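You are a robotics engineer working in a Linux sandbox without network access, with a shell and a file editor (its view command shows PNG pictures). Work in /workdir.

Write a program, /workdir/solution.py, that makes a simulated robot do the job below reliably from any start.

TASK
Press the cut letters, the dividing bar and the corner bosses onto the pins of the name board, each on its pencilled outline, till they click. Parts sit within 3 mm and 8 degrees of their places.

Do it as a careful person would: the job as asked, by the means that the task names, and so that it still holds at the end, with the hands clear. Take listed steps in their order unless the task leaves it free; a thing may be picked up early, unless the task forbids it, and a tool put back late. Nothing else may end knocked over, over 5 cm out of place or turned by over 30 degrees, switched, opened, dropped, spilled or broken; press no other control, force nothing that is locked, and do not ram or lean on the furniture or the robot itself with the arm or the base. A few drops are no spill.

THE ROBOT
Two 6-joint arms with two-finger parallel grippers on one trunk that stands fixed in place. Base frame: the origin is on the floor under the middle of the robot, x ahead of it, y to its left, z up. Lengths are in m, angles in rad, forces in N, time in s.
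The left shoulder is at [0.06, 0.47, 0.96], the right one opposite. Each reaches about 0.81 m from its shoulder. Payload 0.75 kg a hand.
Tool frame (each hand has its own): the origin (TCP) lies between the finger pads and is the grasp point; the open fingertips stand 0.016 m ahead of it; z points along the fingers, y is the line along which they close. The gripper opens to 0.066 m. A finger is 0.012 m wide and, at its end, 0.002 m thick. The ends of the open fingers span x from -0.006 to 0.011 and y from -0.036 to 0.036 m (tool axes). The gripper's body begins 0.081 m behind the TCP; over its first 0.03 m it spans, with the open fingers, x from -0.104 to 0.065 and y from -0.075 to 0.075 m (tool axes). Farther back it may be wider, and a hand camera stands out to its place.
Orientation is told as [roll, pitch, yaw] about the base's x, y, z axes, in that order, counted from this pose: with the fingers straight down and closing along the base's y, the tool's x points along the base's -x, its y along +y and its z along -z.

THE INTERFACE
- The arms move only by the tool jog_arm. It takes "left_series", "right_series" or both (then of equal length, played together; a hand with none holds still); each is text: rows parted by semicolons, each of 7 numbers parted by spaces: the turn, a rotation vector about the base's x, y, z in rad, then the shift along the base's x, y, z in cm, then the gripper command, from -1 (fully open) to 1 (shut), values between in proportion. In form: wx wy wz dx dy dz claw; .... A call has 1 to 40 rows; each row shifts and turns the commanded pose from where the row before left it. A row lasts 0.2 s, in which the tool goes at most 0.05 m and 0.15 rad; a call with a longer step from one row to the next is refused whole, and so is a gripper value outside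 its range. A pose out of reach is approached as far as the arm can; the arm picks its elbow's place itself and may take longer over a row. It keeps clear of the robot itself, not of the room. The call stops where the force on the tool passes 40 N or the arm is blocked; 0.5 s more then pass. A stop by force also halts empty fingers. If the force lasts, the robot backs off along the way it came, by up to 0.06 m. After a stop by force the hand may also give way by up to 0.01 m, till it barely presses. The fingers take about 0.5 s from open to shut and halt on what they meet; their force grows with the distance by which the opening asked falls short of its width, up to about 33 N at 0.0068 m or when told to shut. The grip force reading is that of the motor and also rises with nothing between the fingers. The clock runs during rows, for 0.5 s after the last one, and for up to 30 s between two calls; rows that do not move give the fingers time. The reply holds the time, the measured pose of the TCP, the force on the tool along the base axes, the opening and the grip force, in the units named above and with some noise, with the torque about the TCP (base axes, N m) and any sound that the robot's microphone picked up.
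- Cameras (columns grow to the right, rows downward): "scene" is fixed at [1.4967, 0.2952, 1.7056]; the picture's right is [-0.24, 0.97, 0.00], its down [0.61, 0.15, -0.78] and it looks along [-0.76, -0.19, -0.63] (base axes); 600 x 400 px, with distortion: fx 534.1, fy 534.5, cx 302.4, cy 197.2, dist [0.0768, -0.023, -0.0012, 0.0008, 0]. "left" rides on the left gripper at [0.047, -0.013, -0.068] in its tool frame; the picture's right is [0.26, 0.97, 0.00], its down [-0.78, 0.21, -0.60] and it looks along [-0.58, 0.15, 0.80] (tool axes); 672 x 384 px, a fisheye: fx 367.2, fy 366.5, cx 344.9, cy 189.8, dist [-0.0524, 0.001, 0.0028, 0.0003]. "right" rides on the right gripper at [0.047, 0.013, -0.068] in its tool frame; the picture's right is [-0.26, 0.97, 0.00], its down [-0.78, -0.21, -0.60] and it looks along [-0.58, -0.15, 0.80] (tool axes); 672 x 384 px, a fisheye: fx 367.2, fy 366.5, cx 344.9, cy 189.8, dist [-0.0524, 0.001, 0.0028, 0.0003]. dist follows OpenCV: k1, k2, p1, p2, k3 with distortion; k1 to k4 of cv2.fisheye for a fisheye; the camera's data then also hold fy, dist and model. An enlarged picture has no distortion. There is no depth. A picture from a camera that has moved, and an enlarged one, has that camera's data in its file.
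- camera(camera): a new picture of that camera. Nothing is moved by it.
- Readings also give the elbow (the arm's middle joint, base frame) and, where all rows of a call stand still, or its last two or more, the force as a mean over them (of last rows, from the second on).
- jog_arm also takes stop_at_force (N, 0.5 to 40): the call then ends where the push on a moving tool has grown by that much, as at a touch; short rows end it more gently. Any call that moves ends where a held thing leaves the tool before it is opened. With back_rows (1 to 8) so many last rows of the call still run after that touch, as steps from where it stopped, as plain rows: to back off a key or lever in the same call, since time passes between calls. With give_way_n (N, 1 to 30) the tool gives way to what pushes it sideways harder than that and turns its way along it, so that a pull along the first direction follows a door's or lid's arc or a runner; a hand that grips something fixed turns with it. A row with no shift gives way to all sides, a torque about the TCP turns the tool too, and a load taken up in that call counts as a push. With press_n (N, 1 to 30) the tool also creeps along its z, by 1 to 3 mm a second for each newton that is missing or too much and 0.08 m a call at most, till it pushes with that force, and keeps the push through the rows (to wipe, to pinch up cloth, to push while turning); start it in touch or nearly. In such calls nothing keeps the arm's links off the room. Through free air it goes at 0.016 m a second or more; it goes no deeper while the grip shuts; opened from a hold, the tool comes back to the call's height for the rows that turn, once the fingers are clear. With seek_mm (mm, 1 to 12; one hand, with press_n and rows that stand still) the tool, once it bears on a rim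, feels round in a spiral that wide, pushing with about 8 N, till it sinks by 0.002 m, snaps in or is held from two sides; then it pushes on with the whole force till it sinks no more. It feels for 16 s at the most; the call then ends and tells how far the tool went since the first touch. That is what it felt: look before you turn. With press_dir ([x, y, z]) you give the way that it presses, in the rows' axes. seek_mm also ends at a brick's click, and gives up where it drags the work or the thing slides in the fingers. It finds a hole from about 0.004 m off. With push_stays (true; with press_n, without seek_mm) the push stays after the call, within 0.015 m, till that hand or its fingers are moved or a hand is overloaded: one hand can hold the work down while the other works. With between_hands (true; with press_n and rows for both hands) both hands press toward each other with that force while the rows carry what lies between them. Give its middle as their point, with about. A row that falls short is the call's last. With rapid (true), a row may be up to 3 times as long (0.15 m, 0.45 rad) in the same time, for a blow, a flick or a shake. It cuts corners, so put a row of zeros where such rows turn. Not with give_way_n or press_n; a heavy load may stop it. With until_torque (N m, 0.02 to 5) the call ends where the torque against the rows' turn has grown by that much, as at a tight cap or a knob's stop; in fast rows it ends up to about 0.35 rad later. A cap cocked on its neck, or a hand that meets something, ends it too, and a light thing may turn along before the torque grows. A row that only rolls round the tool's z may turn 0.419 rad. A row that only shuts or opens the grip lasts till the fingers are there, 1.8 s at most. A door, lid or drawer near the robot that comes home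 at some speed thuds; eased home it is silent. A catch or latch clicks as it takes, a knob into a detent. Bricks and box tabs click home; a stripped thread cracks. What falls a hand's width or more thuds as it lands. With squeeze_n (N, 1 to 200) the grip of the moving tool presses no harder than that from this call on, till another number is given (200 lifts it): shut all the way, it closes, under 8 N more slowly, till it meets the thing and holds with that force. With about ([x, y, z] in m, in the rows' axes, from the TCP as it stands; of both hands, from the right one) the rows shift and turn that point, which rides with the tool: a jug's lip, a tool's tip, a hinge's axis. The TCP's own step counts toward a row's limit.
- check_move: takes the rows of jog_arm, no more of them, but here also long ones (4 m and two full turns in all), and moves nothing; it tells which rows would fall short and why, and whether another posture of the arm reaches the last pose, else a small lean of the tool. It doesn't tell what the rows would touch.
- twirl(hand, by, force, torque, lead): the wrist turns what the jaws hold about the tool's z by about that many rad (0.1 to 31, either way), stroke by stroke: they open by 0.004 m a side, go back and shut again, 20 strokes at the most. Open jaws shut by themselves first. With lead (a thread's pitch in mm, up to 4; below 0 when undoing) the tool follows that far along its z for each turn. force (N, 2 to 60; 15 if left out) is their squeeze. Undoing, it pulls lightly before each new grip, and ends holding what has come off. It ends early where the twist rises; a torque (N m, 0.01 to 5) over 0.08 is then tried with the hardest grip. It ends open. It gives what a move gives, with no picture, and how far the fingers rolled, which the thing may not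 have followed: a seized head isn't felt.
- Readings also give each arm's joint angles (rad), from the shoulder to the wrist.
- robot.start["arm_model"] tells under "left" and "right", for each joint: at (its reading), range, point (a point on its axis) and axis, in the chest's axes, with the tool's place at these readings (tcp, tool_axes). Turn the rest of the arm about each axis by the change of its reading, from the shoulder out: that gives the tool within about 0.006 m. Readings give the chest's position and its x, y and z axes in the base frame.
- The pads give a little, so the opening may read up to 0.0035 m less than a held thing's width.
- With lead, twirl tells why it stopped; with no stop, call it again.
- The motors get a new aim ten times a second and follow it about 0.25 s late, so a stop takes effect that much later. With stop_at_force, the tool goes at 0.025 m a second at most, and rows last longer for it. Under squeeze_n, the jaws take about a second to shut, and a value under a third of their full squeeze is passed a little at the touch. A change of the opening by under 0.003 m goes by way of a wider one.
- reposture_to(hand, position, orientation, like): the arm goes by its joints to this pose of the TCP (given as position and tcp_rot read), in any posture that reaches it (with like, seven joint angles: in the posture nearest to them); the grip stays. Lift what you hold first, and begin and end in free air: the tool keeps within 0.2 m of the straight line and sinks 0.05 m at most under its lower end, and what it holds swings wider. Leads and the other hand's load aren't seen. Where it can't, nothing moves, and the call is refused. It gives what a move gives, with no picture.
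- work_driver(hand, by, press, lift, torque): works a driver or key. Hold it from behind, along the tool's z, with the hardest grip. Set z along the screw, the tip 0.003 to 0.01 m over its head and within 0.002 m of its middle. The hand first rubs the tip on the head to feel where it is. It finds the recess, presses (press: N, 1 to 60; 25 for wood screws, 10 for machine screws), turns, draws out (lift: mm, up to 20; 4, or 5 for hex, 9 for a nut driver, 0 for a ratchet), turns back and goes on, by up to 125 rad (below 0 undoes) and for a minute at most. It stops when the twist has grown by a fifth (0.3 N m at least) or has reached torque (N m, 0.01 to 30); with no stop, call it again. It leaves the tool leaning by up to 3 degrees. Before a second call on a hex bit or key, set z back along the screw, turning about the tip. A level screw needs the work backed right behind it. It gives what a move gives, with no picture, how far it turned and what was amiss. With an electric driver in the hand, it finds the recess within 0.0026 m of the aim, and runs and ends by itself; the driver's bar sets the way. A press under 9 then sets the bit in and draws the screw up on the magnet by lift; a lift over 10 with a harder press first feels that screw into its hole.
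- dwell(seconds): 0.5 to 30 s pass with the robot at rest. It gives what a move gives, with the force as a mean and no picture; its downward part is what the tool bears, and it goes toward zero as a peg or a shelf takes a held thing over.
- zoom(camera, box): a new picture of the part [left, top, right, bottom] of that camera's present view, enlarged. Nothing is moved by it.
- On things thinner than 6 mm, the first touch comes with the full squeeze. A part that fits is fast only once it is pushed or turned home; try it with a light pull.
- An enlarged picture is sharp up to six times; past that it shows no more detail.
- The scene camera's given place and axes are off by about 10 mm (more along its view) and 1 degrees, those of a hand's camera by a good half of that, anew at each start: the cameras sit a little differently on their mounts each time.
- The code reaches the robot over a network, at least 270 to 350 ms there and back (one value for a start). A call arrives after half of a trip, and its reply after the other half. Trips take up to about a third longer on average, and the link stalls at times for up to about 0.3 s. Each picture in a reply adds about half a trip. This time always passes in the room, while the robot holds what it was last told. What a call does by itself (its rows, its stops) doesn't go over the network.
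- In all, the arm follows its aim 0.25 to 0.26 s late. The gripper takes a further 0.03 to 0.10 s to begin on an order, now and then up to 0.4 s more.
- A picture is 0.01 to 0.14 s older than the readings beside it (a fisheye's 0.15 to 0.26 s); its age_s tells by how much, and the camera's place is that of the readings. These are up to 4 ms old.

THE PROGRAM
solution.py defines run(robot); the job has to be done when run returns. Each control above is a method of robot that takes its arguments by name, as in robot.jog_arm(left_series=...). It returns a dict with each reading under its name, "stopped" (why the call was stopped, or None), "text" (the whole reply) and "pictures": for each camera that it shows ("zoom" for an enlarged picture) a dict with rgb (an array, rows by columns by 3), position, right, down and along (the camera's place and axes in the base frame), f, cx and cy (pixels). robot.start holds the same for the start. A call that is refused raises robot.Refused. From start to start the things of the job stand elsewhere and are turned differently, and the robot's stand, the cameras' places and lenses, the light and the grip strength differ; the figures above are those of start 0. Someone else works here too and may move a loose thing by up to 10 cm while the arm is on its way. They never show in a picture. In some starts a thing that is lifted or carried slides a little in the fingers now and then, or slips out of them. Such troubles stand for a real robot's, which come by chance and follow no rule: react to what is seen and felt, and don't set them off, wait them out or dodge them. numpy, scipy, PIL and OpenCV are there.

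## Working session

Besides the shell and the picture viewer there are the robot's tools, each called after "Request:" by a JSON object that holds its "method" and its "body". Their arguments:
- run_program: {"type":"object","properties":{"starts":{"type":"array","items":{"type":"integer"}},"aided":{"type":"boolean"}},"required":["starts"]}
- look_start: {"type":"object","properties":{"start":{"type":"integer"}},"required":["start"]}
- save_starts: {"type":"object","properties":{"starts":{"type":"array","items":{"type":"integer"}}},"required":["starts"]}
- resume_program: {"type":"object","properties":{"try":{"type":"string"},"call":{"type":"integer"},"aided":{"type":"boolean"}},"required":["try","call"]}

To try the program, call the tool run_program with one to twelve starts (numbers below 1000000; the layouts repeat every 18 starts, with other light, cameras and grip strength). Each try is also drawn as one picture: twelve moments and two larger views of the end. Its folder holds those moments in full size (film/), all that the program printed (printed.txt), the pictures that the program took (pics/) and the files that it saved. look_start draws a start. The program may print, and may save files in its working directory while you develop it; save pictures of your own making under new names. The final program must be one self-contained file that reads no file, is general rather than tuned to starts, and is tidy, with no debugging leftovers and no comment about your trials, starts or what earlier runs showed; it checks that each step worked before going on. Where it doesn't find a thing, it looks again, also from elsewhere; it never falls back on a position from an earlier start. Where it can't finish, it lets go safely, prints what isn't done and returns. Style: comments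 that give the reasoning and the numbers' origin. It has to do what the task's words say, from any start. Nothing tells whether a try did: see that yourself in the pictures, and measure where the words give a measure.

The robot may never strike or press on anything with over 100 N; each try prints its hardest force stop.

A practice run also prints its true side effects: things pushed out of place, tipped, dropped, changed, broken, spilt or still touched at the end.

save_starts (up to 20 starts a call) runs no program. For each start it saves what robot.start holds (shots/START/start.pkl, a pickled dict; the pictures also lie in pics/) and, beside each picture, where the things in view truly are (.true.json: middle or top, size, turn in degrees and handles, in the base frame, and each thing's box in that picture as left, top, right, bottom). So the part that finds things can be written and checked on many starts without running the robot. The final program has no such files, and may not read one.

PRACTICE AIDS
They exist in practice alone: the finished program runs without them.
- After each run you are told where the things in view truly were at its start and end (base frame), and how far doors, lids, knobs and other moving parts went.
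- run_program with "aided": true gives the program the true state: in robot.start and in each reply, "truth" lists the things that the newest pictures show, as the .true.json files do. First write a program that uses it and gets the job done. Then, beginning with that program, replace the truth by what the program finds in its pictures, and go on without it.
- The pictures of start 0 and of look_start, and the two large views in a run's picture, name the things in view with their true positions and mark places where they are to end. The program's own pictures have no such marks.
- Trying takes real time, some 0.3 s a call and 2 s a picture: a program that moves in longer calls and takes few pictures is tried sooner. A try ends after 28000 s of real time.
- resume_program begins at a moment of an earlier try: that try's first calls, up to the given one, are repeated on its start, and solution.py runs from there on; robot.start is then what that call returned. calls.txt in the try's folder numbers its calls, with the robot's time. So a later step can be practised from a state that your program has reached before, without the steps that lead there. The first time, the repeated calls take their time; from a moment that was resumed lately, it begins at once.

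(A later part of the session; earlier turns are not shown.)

View /workdir/v/a.png

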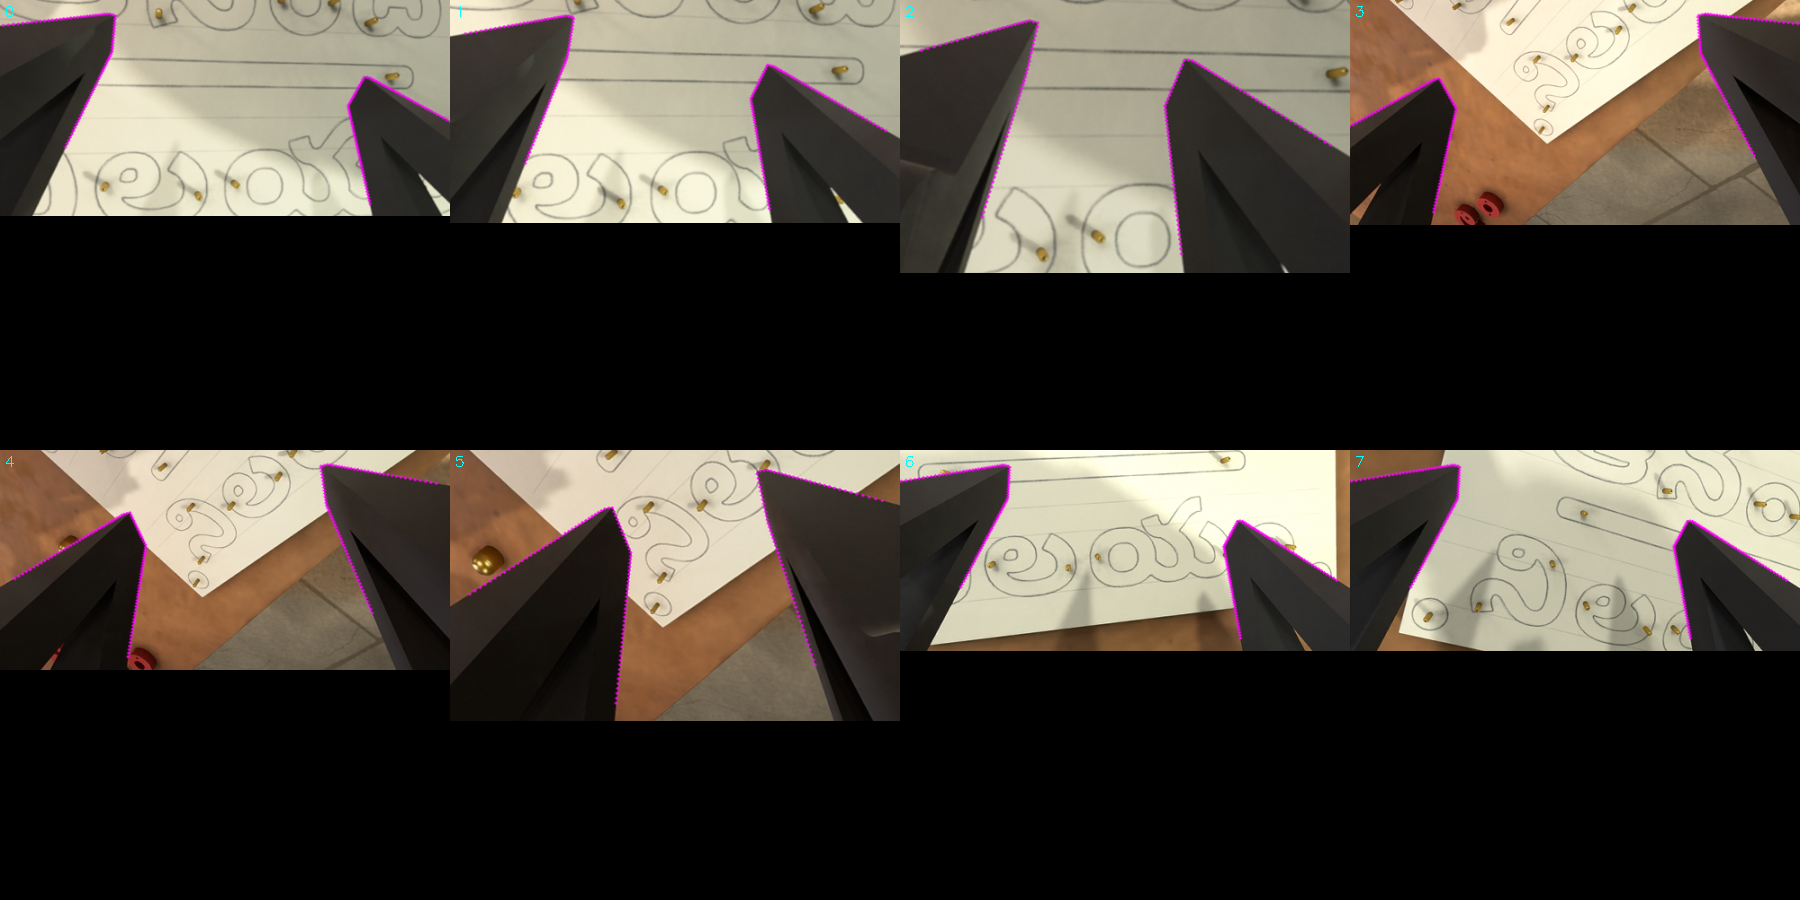

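```bash
cd /workdir && ls -la . dev src runs && cat dev/build.py
```

```text
.:
total 44
drwxr-xr-x  9 agent agent 4096 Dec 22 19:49 .
drwxr-xr-x 22 root  root  4096 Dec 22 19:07 ..
drwxr-xr-x  2 agent agent 4096 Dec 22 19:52 dev
drwxr-xr-x  2 agent agent 4096 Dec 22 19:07 pics
drwxr-xr-x  8 agent agent 4096 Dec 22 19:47 runs
drwxr-xr-x 20 agent agent 4096 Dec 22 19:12 shots
-rw-r--r--  1 agent agent 4213 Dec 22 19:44 solution.py
drwxr-xr-x  2 agent agent 4096 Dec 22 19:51 src
drwxr-xr-x  3 agent agent 4096 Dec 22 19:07 start0
drwxr-xr-x  2 agent agent 4096 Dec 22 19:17 v

dev:
total 76268
drwxr-xr-x 2 agent agent     4096 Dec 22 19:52 .
drwxr-xr-x 9 agent agent     4096 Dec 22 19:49 ..
-rw-r--r-- 1 agent agent      278 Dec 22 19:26 T6.pkl
-rw-r--r-- 1 agent agent      429 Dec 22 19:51 build.py
-rw-r--r-- 1 agent agent     1031 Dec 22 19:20 e1.py
-rw-r--r-- 1 agent agent     2448 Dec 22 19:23 e2.py
-rw-r--r-- 1 agent agent     2142 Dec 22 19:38 e3.py
-rw-r--r-- 1 agent agent       89 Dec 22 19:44 e4.py
-rw-r--r-- 1 agent agent      874 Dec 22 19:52 fing.pkl
-rw-r--r-- 1 agent agent     1462 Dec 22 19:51 gen_drawing.py
-rw-r--r-- 1 agent agent     4124 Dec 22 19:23 kin.py
-rw-r--r-- 1 agent agent     8199 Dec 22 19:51 letters.txt
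-rw-r--r-- 1 agent agent     1464 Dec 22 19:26 m1.py
-rw-r--r-- 1 agent agent     2419 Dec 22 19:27 m2.py
-rw-r--r-- 1 agent agent     4400 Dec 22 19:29 m3.py
-rw-r--r-- 1 agent agent     2347 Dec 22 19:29 m4.py
-rw-r--r-- 1 agent agent      836 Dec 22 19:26 mb.py
-rw-r--r-- 1 agent agent 35439400 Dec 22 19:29 model1.pkl
-rw-r--r-- 1 agent agent      681 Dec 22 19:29 pins.pkl
-rw-r--r-- 1 agent agent    27917 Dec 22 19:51 sol.py
-rw-r--r-- 1 agent agent      796 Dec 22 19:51 t1.py
-rw-r--r-- 1 agent agent     2758 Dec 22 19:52 t2.py
-rw-r--r-- 1 agent agent  7140128 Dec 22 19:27 tex.npy
-rw-r--r-- 1 agent agent 35376417 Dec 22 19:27 views.pkl
-rw-r--r-- 1 agent agent     1340 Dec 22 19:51 vz.py

runs:
total 32
drwxr-xr-x 8 agent agent 4096 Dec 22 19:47 .
drwxr-xr-x 9 agent agent 4096 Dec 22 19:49 ..
drwxr-xr-x 4 agent agent 4096 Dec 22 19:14 002_start1
drwxr-xr-x 4 agent agent 4096 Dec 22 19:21 003_start1
drwxr-xr-x 4 agent agent 4096 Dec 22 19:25 004_start1
drwxr-xr-x 4 agent agent 4096 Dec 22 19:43 005_start17
drwxr-xr-x 3 agent agent 4096 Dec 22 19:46 006_start17
drwxr-xr-x 3 agent agent 4096 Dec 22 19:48 007_start17

src:
total 56
drwxr-xr-x 2 agent agent  4096 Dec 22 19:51 .
drwxr-xr-x 9 agent agent  4096 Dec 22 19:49 ..
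-rw-r--r-- 1 agent agent  3151 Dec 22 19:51 10_frames.py
-rw-r--r-- 1 agent agent 16389 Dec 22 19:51 20_shapes.py
-rw-r--r-- 1 agent agent  8199 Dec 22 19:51 20_shapes.py.in
-rw-r--r-- 1 agent agent  8377 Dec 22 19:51 30_vision.py
import glob,sys,os
os.chdir(os.path.dirname(os.path.abspath(__file__)))
open('../src/20_shapes.py','w').write(open('../src/20_shapes.py.in').read().replace('@LETTERS@',open('letters.txt').read()))
s=''.join(open(f).read() for f in sorted(glob.glob('../src/*.py')))
open('sol.py','w').write(s)
if len(sys.argv)>1:
    open('../solution.py','w').write((s+''.join(open(f).read() for f in sys.argv[1:] if f!='final')).rstrip()+'\n')
```

```bash
cd /workdir && cat src/10_frames.py && cat src/20_shapes.py.in
```

```text
import itertools

import cv2
import numpy as np
from scipy import ndimage
from scipy.spatial.transform import Rotation

MM = 1e-3
DEG = np.pi / 180
UP = np.array([0.0, 0.0, 1.0])


# ---------------------------------------------------------------------------------------------
# Frames. A pose is a 4 x 4 matrix; a small change of one is [turn (3), shift (3)] in its own axes.
# ---------------------------------------------------------------------------------------------

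def frame(rotation=np.eye(3), position=(0, 0, 0)):
    rotation, position = np.asarray(rotation), np.asarray(position)
    pose = np.zeros(np.broadcast_shapes(rotation.shape[:-2], position.shape[:-1]) + (4, 4))
    pose[..., :3, :3], pose[..., :3, 3], pose[..., 3, 3] = rotation, position, 1
    return pose


def about(axis, angle):
    """Rotation about axis 0, 1 or 2; the angle may be an array."""
    i, j = (axis + 1) % 3, (axis + 2) % 3
    rotation = np.zeros(np.shape(angle) + (3, 3))
    rotation[..., axis, axis] = 1
    rotation[..., i, i] = rotation[..., j, j] = np.cos(angle)
    rotation[..., j, i], rotation[..., i, j] = np.sin(angle), -np.sin(angle)
    return rotation


def level(x, y, z=0.0, yaw=0.0):
    return frame(about(2, yaw), (x, y, z))


def shifted(pose, shift):
    """The pose moved along the axes of the frame that it is given in."""
    return frame(pose[..., :3, :3], pose[..., :3, 3] + shift)


def inverse(pose):
    back = np.swapaxes(pose[..., :3, :3], -1, -2)
    return frame(back, -(back @ pose[..., :3, 3:])[..., 0])


def carry(pose, points):
    return np.asarray(points) @ pose[:3, :3].T + pose[:3, 3]


def turn_of(rotation):
    return Rotation.from_matrix(rotation).as_rotvec()


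def turned(vector):
    return Rotation.from_rotvec(vector).as_matrix()


def yaw_of(pose):
    return np.arctan2(pose[..., 1, 0], pose[..., 0, 0])


def tilt_of(pose):
    return np.arccos(np.clip(pose[2, 2], -1, 1))


def nudge(change):
    return frame(turned(change[:3]), change[3:])


def change_between(a, b):
    step = inverse(a) @ b
    return np.r_[turn_of(step[:3, :3]), step[:3, 3]]


def adjoint(pose):
    """Carries a small change of the child frame over into the parent's axes."""
    rotation = pose[:3, :3]
    return np.block([[rotation, np.zeros((3, 3))],
                     [np.cross(pose[:3, 3], rotation.T).T, rotation]])


def spread(turn, shift):
    """Covariance of a pose from its standard deviations (one number or three of each)."""
    return np.diag(np.r_[np.broadcast_to(turn, 3), np.broadcast_to(shift, 3)] ** 2.0)


def fuse(*estimates):
    """The weighted mean of several (pose, covariance)."""
    first = estimates[0][0]
    weights = [np.linalg.inv(cov) for _, cov in estimates]
    cov = np.linalg.inv(sum(weights))
    pull = sum(w @ change_between(first, pose) for w, (pose, _) in zip(weights, estimates))
    return first @ nudge(cov @ pull), cov


def unit(vectors):
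    return vectors / (np.linalg.norm(vectors, axis=-1, keepdims=True) + 1e-12)


def ramp(value, low, high):
    return np.clip((value - low) / (high - low), 0, 1)


def wrap(angle):
    return (angle + np.pi) % (2 * np.pi) - np.pi


# ---------------------------------------------------------------------------------------------
# The drawing of the name board and its parts, measured from enlarged pictures of the pencilled
# outlines and pins, scaled by the board's 320 x 190 mm. The board's frame lies in the middle of its
# top face, x along the writing; a part's frame lies in the middle of its underside.
# ---------------------------------------------------------------------------------------------

BOARD_HALF = np.array([160, 95]) * MM
BOARD_THICKNESS = 12 * MM
PART_HEIGHT = 12 * MM
PIN_HEIGHT, PIN_RADIUS = 9.5 * MM, 1.5 * MM

# Pin holes in mm; outlines in tenths of a mm, the outer one anticlockwise, inner ones clockwise.
@LETTERS@
# Which shape belongs where on the board (mm).
LAYOUT = [('aa', -81.4, 39.1), ('na', -17.3, 47.0), ('o', 34.5, 36.6), ('da', 85.9, 47.0),
          ('ni', -101.0, -47.5), ('la', -41.1, -54.9), ('ya', 38.3, -47.1), ('o', 109.3, -57.4),
          ('bar', 0, 0),
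          ('boss', -146, 80), ('boss', 146, 80), ('boss', -146, -80), ('boss', 146, -80)]

# Kinds of edge, by what lies on their two sides.
PENCIL, BOARD_RIM, RED, BLUE, BRASS, FINGER, CREASE = range(7)


def ellipse(a, b, count=72):
    angles = np.arange(count) * 2 * np.pi / count
    return np.c_[a * np.cos(angles), b * np.sin(angles)]


def trace(loops, spacing=MM):
    """Evenly spaced points on closed loops, and the tangents there, at height zero."""
    rows = []
    for loop in loops:
        loop = np.vstack([loop, loop[:1]])
        length = np.r_[0, np.cumsum(np.linalg.norm(np.diff(loop, axis=0), axis=1))]
        at = np.linspace(0, length[-1], max(8, round(length[-1] / spacing)), endpoint=False)
        here, ahead, behind = (
            np.column_stack([np.interp((at + d) % length[-1], length, loop[:, 0]),
                             np.interp((at + d) % length[-1], length, loop[:, 1]), 0 * at])
            for d in (0, spacing / 3, -spacing / 3))
        rows.append(np.c_[here, unit(ahead - behind)])
    return np.vstack(rows)


def of_kind(rows, kind, height=0.0):
    return np.c_[rows[:, :2], rows[:, 2] + height, rows[:, 3:6], np.full(len(rows), kind)]


def silhouette(corners, eye, kind):
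    """The outline of the convex body with these corners, as seen from the eye."""
    ahead = unit(corners.mean(0) - eye)
    side = unit(np.cross(ahead, (0.6, 0.8, 0.01)))
    rays = (corners - eye) @ np.column_stack([side, np.cross(ahead, side), ahead])
    hull = corners[cv2.convexHull(np.float32(rays[:, :2] / rays[:, 2:] * 1e3), clockwise=True,
                                  returnPoints=False)[:, 0]]
    sides = np.roll(hull, -1, 0) - hull
    across = sides - np.outer(sides @ ahead, ahead)
    length = np.r_[0, np.cumsum(np.linalg.norm(across, axis=1) + 1e-9)]
    at = np.arange(0.3 * MM, length[-1], 0.7 * MM)
    index = np.searchsorted(length, at) - 1
    share = (at - length[index]) / np.diff(length)[index]
    return of_kind(np.c_[hull[index] + sides[index] * share[:, None], unit(sides[index])], kind)


class Shape:
    """A flat part with upright walls. `turns` are the turns that leave it as it is."""
    CELL = 0.25 * MM
    height = PART_HEIGHT

    def __init__(self, name, loops, holes, kind, turns=(0.0,)):
        self.name, self.loops, self.kind, self.turns = name, loops, kind, turns
        self.holes = np.c_[np.array(holes) * MM, np.zeros(len(holes))]
        self.outline = trace(loops)
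        self.hole_rims = trace([hole[:2] + ellipse(1.7 * MM, -1.7 * MM) for hole in self.holes])
        self.radius = np.linalg.norm(loops[0], axis=1).max()
        self.half = np.abs(loops[0]).max(0) + 25 * MM
        solid = np.zeros(np.int32(2 * self.half / self.CELL)[::-1], np.uint8)
        cv2.fillPoly(solid, [np.int32((loop + self.half) / self.CELL * 16) for loop in loops],
                     1, shift=4)
        self.distances = (ndimage.distance_transform_edt(1 - solid)
                          - ndimage.distance_transform_edt(solid)) * self.CELL

    def distance(self, points):
        """Distance from the outline in plan, below zero inside; about 25 mm at the most."""
        cell = np.int32((points[..., :2] + self.half) / self.CELL + 0.5)
        rows, columns = self.distances.shape
        return self.distances[np.clip(cell[..., 1], 0, rows - 1),
                              np.clip(cell[..., 0], 0, columns - 1)]

    def hides(self, points, eye, margin=0.7 * MM):
        """Which of the points lie behind the part, seen from the eye (all in the part's frame)."""
        hidden = np.zeros(len(points), bool)
        for height in np.linspace(0, self.height, 7):
            share = (height - points[:, 2]) / (eye[2] - points[:, 2])
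            crossing = points + (eye - points) * share[:, None]
            hidden |= (share > 1e-3) & (self.distance(crossing) < margin)
        return hidden

    def edges(self, eye):
        """Walls that face the eye end at their foot and show a crease on top; others end on top."""
        points, tangents = self.outline[:, :3], self.outline[:, 3:]
        rays = unit(eye - points)
        facing = (np.cross(tangents, UP) * rays).sum(1)
        foot = self.outline[facing > 0]
        foot = foot[~self.hides(foot[:, :3], eye, -0.3 * MM)]
        return np.vstack([of_kind(self.outline[facing <= 0], self.kind, self.height),
                          of_kind(foot, self.kind),
                          of_kind(self.outline[facing > 0.1], CREASE, self.height),
                          of_kind(self.hole_rims, CREASE, self.height)])

    def model(self, pose):
        return self.edges(inverse(pose)[:3, 3])


class Boss(Shape):
    """A brass cylinder with a domed top and a blind hole below."""
    height = 17 * MM
    PROFILE = np.array([(9.5, 0), (9.5, 9), (9.1, 11.3), (8.0, 13.3), (6.2, 15.1), (3.6, 16.4),
                        (0.5, 17)]) * MM

    def __init__(self):
        super().__init__('boss', [ellipse(9.5 * MM, 9.5 * MM)], [(0, 0)], BRASS, turns=None)
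        self.corners = np.vstack([np.c_[ellipse(r, r, 48), np.full(48, z)]
                                  for r, z in self.PROFILE])

    def edges(self, eye):
        return silhouette(self.corners, eye, BRASS)


def make_shapes():
    shapes = {}
    for name, letter in LETTERS.items():
        loops = [np.array([pair.split(',') for pair in loop.split()], float) * 0.1 * MM
                 for loop in letter['loops']]
        shapes[name] = Shape(name, loops, letter['holes'], RED)
    ring = [ellipse(18.55 * MM, 16.45 * MM), ellipse(7.9 * MM, -7 * MM)]
    shapes['o'] = Shape('o', ring, [(-13.26, 0), (13.26, 0)], RED, (0.0, np.pi))
    corner = ellipse(5 * MM, 5 * MM, 32)        # the bar is 190 x 12 mm with rounded corners
    bar = np.vstack([corner[np.arange(8 * k, 8 * k + 9) % 32] + np.array([x, y]) * MM
                     for k, (x, y) in enumerate([(90, 1), (-90, 1), (-90, -1), (90, -1)])])
    shapes['bar'] = Shape('bar', [bar], [(-80, 0), (80, 0)], BLUE, (0.0, np.pi))
    shapes['boss'] = Boss()
    return shapes


SHAPES = make_shapes()
PLACES = [(SHAPES[name], level(x * MM, y * MM)) for name, x, y in LAYOUT]
PINS = np.vstack([carry(home, shape.holes) for shape, home in PLACES])
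BOARD_CORNERS = BOARD_HALF * [(-1, -1), (1, -1), (1, 1), (-1, 1)]


def moved(edges, pose):
    return np.c_[carry(pose, edges[:, :3]), edges[:, 3:6] @ pose[:3, :3].T, edges[:, 6]]


BOARD_EDGES = np.vstack([of_kind(trace([BOARD_CORNERS], 1.5 * MM), BOARD_RIM)]
                        + [moved(of_kind(shape.outline, PENCIL), home) for shape, home in PLACES])


def board_edges(eye, seated=(), loose=()):
    """What the board shows to the eye, with parts (shape, pose) seated on it or lying about."""
    edges = [BOARD_EDGES] + [moved(shape.edges(carry(inverse(pose), eye)), pose)
                             for shape, pose in seated]
    owner = np.repeat(np.arange(-1, len(seated)), [len(rows) for rows in edges])
    edges = np.vstack(edges)
    keep = np.ones(len(edges), bool)
    for index, (shape, pose) in enumerate(list(seated) + list(loose)):
        back = inverse(pose)
        keep &= (owner == index) | ~shape.hides(carry(back, edges[:, :3]), carry(back, eye))
    return edges[keep]
```

```bash
cd /workdir && cat src/30_vision.py && cat dev/kin.py && cat dev/vz.py
```

```text
# ---------------------------------------------------------------------------------------------
# Seeing: the edges that a model should show are looked for in a picture, and its pose is fitted.
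# ---------------------------------------------------------------------------------------------

class Picture:
    """An enlarged picture, which is a plain pinhole view."""

    def __init__(self, data):
        self.rgb = np.float32(data['rgb'])
        self.f, self.centre = data['f'], np.array([data['cx'], data['cy']])
        self.told = camera_pose(data)

    def project(self, points):
        """Pixels of points given in the camera's frame."""
        return points[..., :2] / np.maximum(points[..., 2:], 1e-3) * self.f + self.centre

    def colours(self, pixels):
        """Colours at an (n, m, 2) array of pixels; NaN outside the picture."""
        return cv2.remap(self.rgb, np.float32(np.clip(pixels, -9, 9999)), None, cv2.INTER_LINEAR,
                         borderMode=cv2.BORDER_CONSTANT, borderValue=(np.nan,) * 3)

    def holds(self, pixels, border=3):
        size = np.array(self.rgb.shape[1::-1])
        return ((pixels >= border) & (pixels < size - border)).all(-1)


def camera_pose(data):
    u, _, v = np.linalg.svd(np.column_stack([data['right'], data['down'], data['along']]))
    return frame(u @ v, data['position'])


# Colour measures that don't depend on brightness. Typical values of redness: letter 0.5, letter
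# in glare 0 to 0.3, table 0.04, board -0.05. Of brassiness: boss 0.6, table 0.2, board 0.06.
def redness(c):
    return (c[..., 0] - 2 * c[..., 1] + c[..., 2]) / (c.sum(-1) + 30)


def blueness(c):
    return (c[..., 2] - c[..., 0]) / (c.sum(-1) + 30)


def brassiness(c):
    return (c[..., 1] - c[..., 2]) / (c[..., 1] + c[..., 2] + 20)


def paleness(c):
    return c.min(-1) / (c.max(-1) + 15)


def plausibility(kind, inner, outer):
    """How well the colours on the two sides of an edge suit its kind (0 to 1)."""
    bright_in, bright_out = inner.mean(-1), outer.mean(-1)
    if kind == PENCIL:
        return (ramp(np.minimum(paleness(inner), paleness(outer)), 0.5, 0.65)
                * ramp(np.minimum(bright_in, bright_out), 65, 90))
    if kind == BOARD_RIM:
        return (ramp(paleness(inner), 0.5, 0.65) * ramp(bright_in - bright_out, 5, 25)
                * ramp(paleness(inner) - paleness(outer), 0.02, 0.12))
    if kind == BRASS:
        return ramp(brassiness(inner) - brassiness(outer), 0.03, 0.15)
    if kind == FINGER:
        return ramp(bright_out - bright_in, 8, 30) * ramp(-inner.max(-1), -150, -110)
    glare = ramp(inner.min(-1), 130, 180) * ramp(inner[..., 2] - outer[..., 2], 10, 40)
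    if kind == RED:
        return np.maximum(ramp(redness(inner) - redness(outer), 0.02, 0.1), 0.6 * glare)
    if kind == BLUE:
        return np.maximum(ramp(blueness(inner) - blueness(outer), 0.03, 0.12), 0.6 * glare)
    # CREASE: a top face meets its own wall or a hole, both darker and of the part's colour.
    return (ramp(bright_in - bright_out, 2, 10)
            * ramp(np.maximum(redness(outer), blueness(outer)), 0.08, 0.2))


def edge_candidates(picture, pixels, normals, kinds, step):
    """The four likeliest edges along each normal: their offsets (pixels) and weights."""
    ticks = np.arange(-30, 31)
    colours = picture.colours(pixels[:, None] + (normals * step[:, None])[:, None] * ticks[:, None])
    inside = ndimage.minimum_filter1d(np.isfinite(colours[..., 0]), 11, axis=1)
    colours = np.nan_to_num(colours)
    light = ndimage.gaussian_filter1d(colours.mean(-1), 4, axis=1) + 25
    slope = ndimage.gaussian_filter1d(colours, 1.8, axis=1, order=1) * 4.5
    grey = slope.mean(-1, keepdims=True)
    # Shadows change brightness only, so a change of hue counts for more.
    strength = np.sqrt(0.5 * grey[..., 0] ** 2 + ((slope - grey) ** 2).sum(-1)) / light
    line, brass = kinds == PENCIL, kinds == BRASS
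    strength[line] = ndimage.gaussian_filter1d(colours[line].mean(-1), 2, axis=1,
                                               order=2) * 40 / light[line]
    strength[brass] = ndimage.gaussian_filter1d(-brassiness(colours[brass]), 1.8, axis=1,
                                                order=1) * 7
    before, after = np.roll(strength, 1, 1), np.roll(strength, -1, 1)
    weight = ((strength > before) & (strength >= after) & inside) * ramp(strength, 0.05, 0.25)
    weight[:, :5] = weight[:, -5:] = 0
    for kind in np.unique(kinds):
        rows, gap = kinds == kind, 5 if kind == PENCIL else 4
        weight[rows] *= plausibility(kind, np.roll(colours[rows], gap, 1),
                                     np.roll(colours[rows], -gap, 1))
    offset = ticks + (after - before) / (2 * np.maximum(2 * strength - before - after, 1e-6))
    best = np.argsort(-weight, axis=1)[:, :4]
    return (np.take_along_axis(offset, best, 1) * step[:, None],
            np.take_along_axis(weight, best, 1))


class Fit:
    """A model's pose in a camera's frame, its covariance, and the edges (mm) that bear it out."""

    def __init__(self, pose, cov, found, expected):
        self.pose, self.cov, self.found = pose, cov, found
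        self.share = found / max(expected, 1)


def fit(picture, model, guess, prior, windows=(2, 1, 0.5, 0.25), start=None, stride=1):
    """Fit the pose of a model, near a guess whose covariance is `prior`.

    model(pose) gives the edges in view as rows of point, tangent and kind. Each edge point is
    drawn to the picture's edges within a window (mm) that narrows from pass to pass, so clutter
    first averages out and is then left out.
    """
    pose = guess if start is None else start
    stiffness = np.linalg.inv(prior)
    information, found, expected = stiffness, 0.0, 0
    for window in windows:
        edges = model(pose)[::stride]
        if window > 0.6:
            edges = edges[edges[:, 6] != CREASE]
        seen = carry(pose, edges[:, :3])
        keep = picture.holds(picture.project(seen)) & (seen[:, 2] > 0.02)
        edges, seen = edges[keep], seen[keep]
        if len(edges) < 6:
            return Fit(pose, prior, 0.0, 0)
        pixels, scale = picture.project(seen), picture.f / seen[:, 2]
        along = unit(picture.project(carry(pose, edges[:, :3] + 1e-4 * edges[:, 3:6])) - pixels)
        normals = np.c_[-along[:, 1], along[:, 0]]
        push = np.c_[normals, -(normals * seen[:, :2]).sum(1) / seen[:, 2]] * scale[:, None]
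        push = push @ pose[:3, :3]
        jacobian = np.c_[np.cross(edges[:, :3], push), push]
        sigma = np.maximum(window * MM * scale, 0.7)
        step = np.maximum(np.maximum(sigma / 9, 0.5), 0.11 * MM * scale * (edges[:, 6] == PENCIL))
        offsets, weights = edge_candidates(picture, pixels, normals, edges[:, 6], step)
        away, change = change_between(guess, pose), np.zeros(6)
        for _ in range(5):
            near = weights * np.exp(
                -0.5 * ((offsets - (jacobian @ change)[:, None]) / sigma[:, None]) ** 2)
            mass = near.sum(1) + 1e-9
            # Neighbouring points err alike, so each counts as if it were a whole window off.
            trust = mass / (mass + 0.2) / sigma ** 2 * stride
            information = jacobian.T @ (jacobian * trust[:, None]) + stiffness
            change = np.linalg.solve(information, jacobian.T @ (
                trust * (near * offsets).sum(1) / mass) - stiffness @ away)
        pose = pose @ nudge(change)
        found, expected = np.minimum(mass, 1).sum() * stride, len(edges) * stride
    return Fit(pose, np.linalg.inv(information), found, expected)


def search(picture, model, guess, prior, radius, pitch=5 * MM, turns=(0.0,)):
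    """Like fit, but tried from a grid of shifts (and turns) in the model's own plane."""
    ticks = np.arange(-round(radius / pitch), round(radius / pitch) + 1) * pitch
    starts = [guess @ level(x, y, 0, turn) for x in ticks for y in ticks for turn in turns
              if np.hypot(x, y) <= radius + pitch / 2]
    edges = model(guess)
    stride = max(1, len(edges) // 150)
    rough = [fit(picture, lambda _: edges, guess, prior, (pitch / MM / 2, 1.2), start, stride)
             for start in starts]
    rough.sort(key=lambda result: -result.found)
    fine = [fit(picture, model, guess, prior, (1.5, 1, 0.5, 0.25), result.pose)
            for result in rough[:4]]
    return max(fine, key=lambda result: result.found)


import numpy as np, pickle, cv2, time
from scipy.spatial.transform import Rotation as Rot
DOWN=np.diag([-1.,1,-1])
SIGN={'left':-1.,'right':1.}
SH={'left':np.array([.06,.47,.96]),'right':np.array([.06,-.47,.96])}
UP=np.hypot(.3,.06); BEND=np.arctan2(.06,.3); FORE=.3; HAND=.1997
def Rz(a): c,s=np.cos(a),np.sin(a); return np.array([[c,-s,0],[s,c,0],[0,0,1.]])
def Ry(a): c,s=np.cos(a),np.sin(a); return np.array([[c,0,s],[0,1.,0],[-s,0,c]])
def Rx(a): c,s=np.cos(a),np.sin(a); return np.array([[1.,0,0],[0,c,-s],[0,s,c]])
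def T_(R=np.eye(3),p=(0,0,0)):
    T=np.eye(4);T[:3,:3]=R;T[:3,3]=p;return T
inv=np.linalg.inv
def rv(R): return Rot.from_matrix(R).as_rotvec()
def ex(w): return Rot.from_rotvec(w).as_matrix()
def fk(h,q):
    s=SIGN[h]; A=Rz(s*q[0]); 
    w=SH[h]+A@(Ry(q[1]+BEND)[:,2]*UP+Ry(q[1]+q[2])[:,2]*FORE)
    R=A@Ry(q[1]+q[2])@Rz(s*q[3])@Ry(q[4])@Rz(s*q[5])
    return T_(R,w+R[:,2]*HAND)
def ik(h,T):
    s=SIGN[h]; w=T[:3,3]-T[:3,2]*HAND-SH[h]
    hd=np.arctan2(w[1],w[0]); r=np.hypot(w[0],w[1]); d=np.linalg.norm(w)
    e=np.arccos(np.clip((d*d-UP**2-FORE**2)/(2*UP*FORE),-1,1))
    a=np.arctan2(r,w[2])-np.arctan2(FORE*np.sin(e),UP+FORE*np.cos(e))
    q2=a-BEND; q3=e+BEND
    M=(Rz(hd)@Ry(q2+q3)).T@T[:3,:3]
    return np.array([s*hd,q2,q3,s*np.arctan2(M[1,2],M[0,2]),np.arccos(np.clip(M[2,2],-1,1)),s*np.arctan2(M[2,1],-M[2,0])])
def pose(r,h):
    a=r[h+'_tcp_rot']; return T_(Rz(a[2])@Ry(a[1])@Rx(a[0])@DOWN,r[h+'_position'])
def joints(r,h): return np.delete(np.array(r[h+'_joint angles']),2)
def tool(p,head,tilt,flip=0.):
    return T_(Rz(head)@Ry(-tilt)@DOWN@Rz(flip),p)
class Arm:
    def __init__(s,robot,h):
        s.robot=robot;s.h=h;s.r=robot.start;s.cmd=pose(s.r,h);s.g=-1.;s.log=[]
    def rows(s,Ts,g=None,**kw):
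        if g is not None:s.g=g
        out=[]
        for i in range(0,len(Ts),40):
            out=[]
            for T in Ts[i:i+40]:
                w=rv(T[:3,:3]@s.cmd[:3,:3].T);d=(T[:3,3]-s.cmd[:3,3])*100
                out.append(' '.join('%.6f'%v for v in (*w,*d,s.g)));s.cmd=T
            s.r=s.robot.jog_arm(**{s.h+'_series':';'.join(out)},**kw)
            s.r.pop('pictures',None)
            s.log.append((s.cmd.copy(),s.r))
            if s.r['stopped']:print('STOPPED',s.r['text']);break
        return s.r
    def line(s,T,v=.03,w=.12,still=0,**kw):
        a=s.cmd;wv=rv(T[:3,:3]@a[:3,:3].T);d=T[:3,3]-a[:3,3]
        n=max(1,int(np.ceil(max(np.linalg.norm(d)/v,np.linalg.norm(wv)/w))))
        return s.rows([T_(ex(wv*k/n)@a[:3,:3],a[:3,3]+d*k/n) for k in range(1,n+1)]+[T]*still,**kw)
    def jmove(s,T,still=0,**kw):
        q0=ik(s.h,s.cmd);q1=ik(s.h,T)
        n=1
        while True:
            Ts=[fk(s.h,q0+(q1-q0)*k/n) for k in range(n+1)]
            if all(np.linalg.norm(a[:3,3]-b[:3,3])<.04 and np.linalg.norm(rv(a[:3,:3].T@b[:3,:3]))<.14 for a,b in zip(Ts,Ts[1:])):break
            n+=1
        return s.rows(Ts[1:]+[T]*still,**kw)
    def show(s,tag=''):
        m=pose(s.r,s.h)
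        print(tag,'t',s.r['time'],'err mm',np.round((m[:3,3]-s.cmd[:3,3])*1e3,1),'dq mrad',np.round((ik(s.h,m)-ik(s.h,s.cmd))*1e3,1),'q',joints(s.r,s.h),'F',s.r[s.h+'_force'],'w',s.r[s.h+'_grip_width'])
CAMM={}
def campose(p): return T_(np.column_stack([p['right'],p['down'],p['along']]),p['position'])
def ortho(T):
    u,_,v=np.linalg.svd(T[:3,:3]);return T_(u@v,T[:3,3])
def raw_px(p,n):
    n=np.atleast_2d(n);r=np.linalg.norm(n,axis=1)+1e-9;k=p['dist']
    if p['model']=='fisheye':
        t=np.arctan(r);s=t*(1+k[0]*t**2+k[1]*t**4+k[2]*t**6+k[3]*t**8)/r
    else: s=1+k[0]*r**2+k[1]*r**4
    return n*s[:,None]*[p['f'],p['fy']]+[p['cx'],p['cy']]
def zoomn(robot,cam,c,hw):
    p=robot.start['pictures'][cam];H,W=p['rgb'].shape[:2];c=np.array(c)
    hh=hw*(2/3 if cam=='scene' else 1)
    b=raw_px(p,[c-[hw,hh],c+[hw,hh]]).ravel()
    b=[int(np.clip(round(v),0,m)) for v,m in zip(b,(W,H,W,H))]
    return robot.zoom(camera=cam,box=b)['pictures']['zoom']
def mount(robot,h): return inv(pose(robot.start,h))@ortho(campose(robot.start['pictures'][h]))
def zoomat(robot,cam,C,P,size):
    v=inv(C)@np.append(P,1);return zoomn(robot,cam,v[:2]/v[2],size/2/v[2])
import cv2,numpy as np
def grid(ims,fn,n=4,s=450,rgb=True,labels=None):
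    out=[]
    for i,a in enumerate(ims):
        if a.ndim==2:a=np.dstack([a]*3)
        c=np.zeros((s,s,3),np.uint8);k=s/max(a.shape[:2]);a=cv2.resize(a,(int(a.shape[1]*k),int(a.shape[0]*k)),interpolation=cv2.INTER_AREA if k<1 else cv2.INTER_CUBIC);c[:a.shape[0],:a.shape[1]]=a[...,::-1] if rgb else a
        cv2.putText(c,str(labels[i] if labels else i),(4,16),0,.5,(255,255,0),1);out.append(c)
    while len(out)%n:out.append(np.zeros((s,s,3),np.uint8))
    cv2.imwrite(fn,np.vstack([np.hstack(out[i:i+n]) for i in range(0,len(out),n)]))
def overlay(pic,edges,pose,crop=None,k=1):
    from sol import carry
    im=np.clip(pic.rgb,0,255).astype(np.uint8);uv=pic.project(carry(pose,edges[:,:3]))
    if crop is not None:
        lo=np.maximum(uv.min(0)-crop,0).astype(int);hi=(uv.max(0)+crop).astype(int);im=im[lo[1]:hi[1],lo[0]:hi[0]];uv=uv-lo
        if im.size==0:return np.zeros((9,9,3),np.uint8)
        k=500/max(im.shape[:2])
    im=cv2.resize(im,None,fx=k,fy=k,interpolation=cv2.INTER_CUBIC);uv=(uv+.5)*k-.5
    col=[(0,0,255),(0,200,0),(0,255,0),(255,255,0),(0,255,255),(255,0,255),(0,255,255)]
    for (u,v),kd in zip(uv,edges[:,6]):
        if abs(u)<5e3 and abs(v)<5e3:cv2.circle(im,(int(u*16),int(v*16)),16,col[int(kd)],-1,cv2.LINE_AA,4)
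    return im
```

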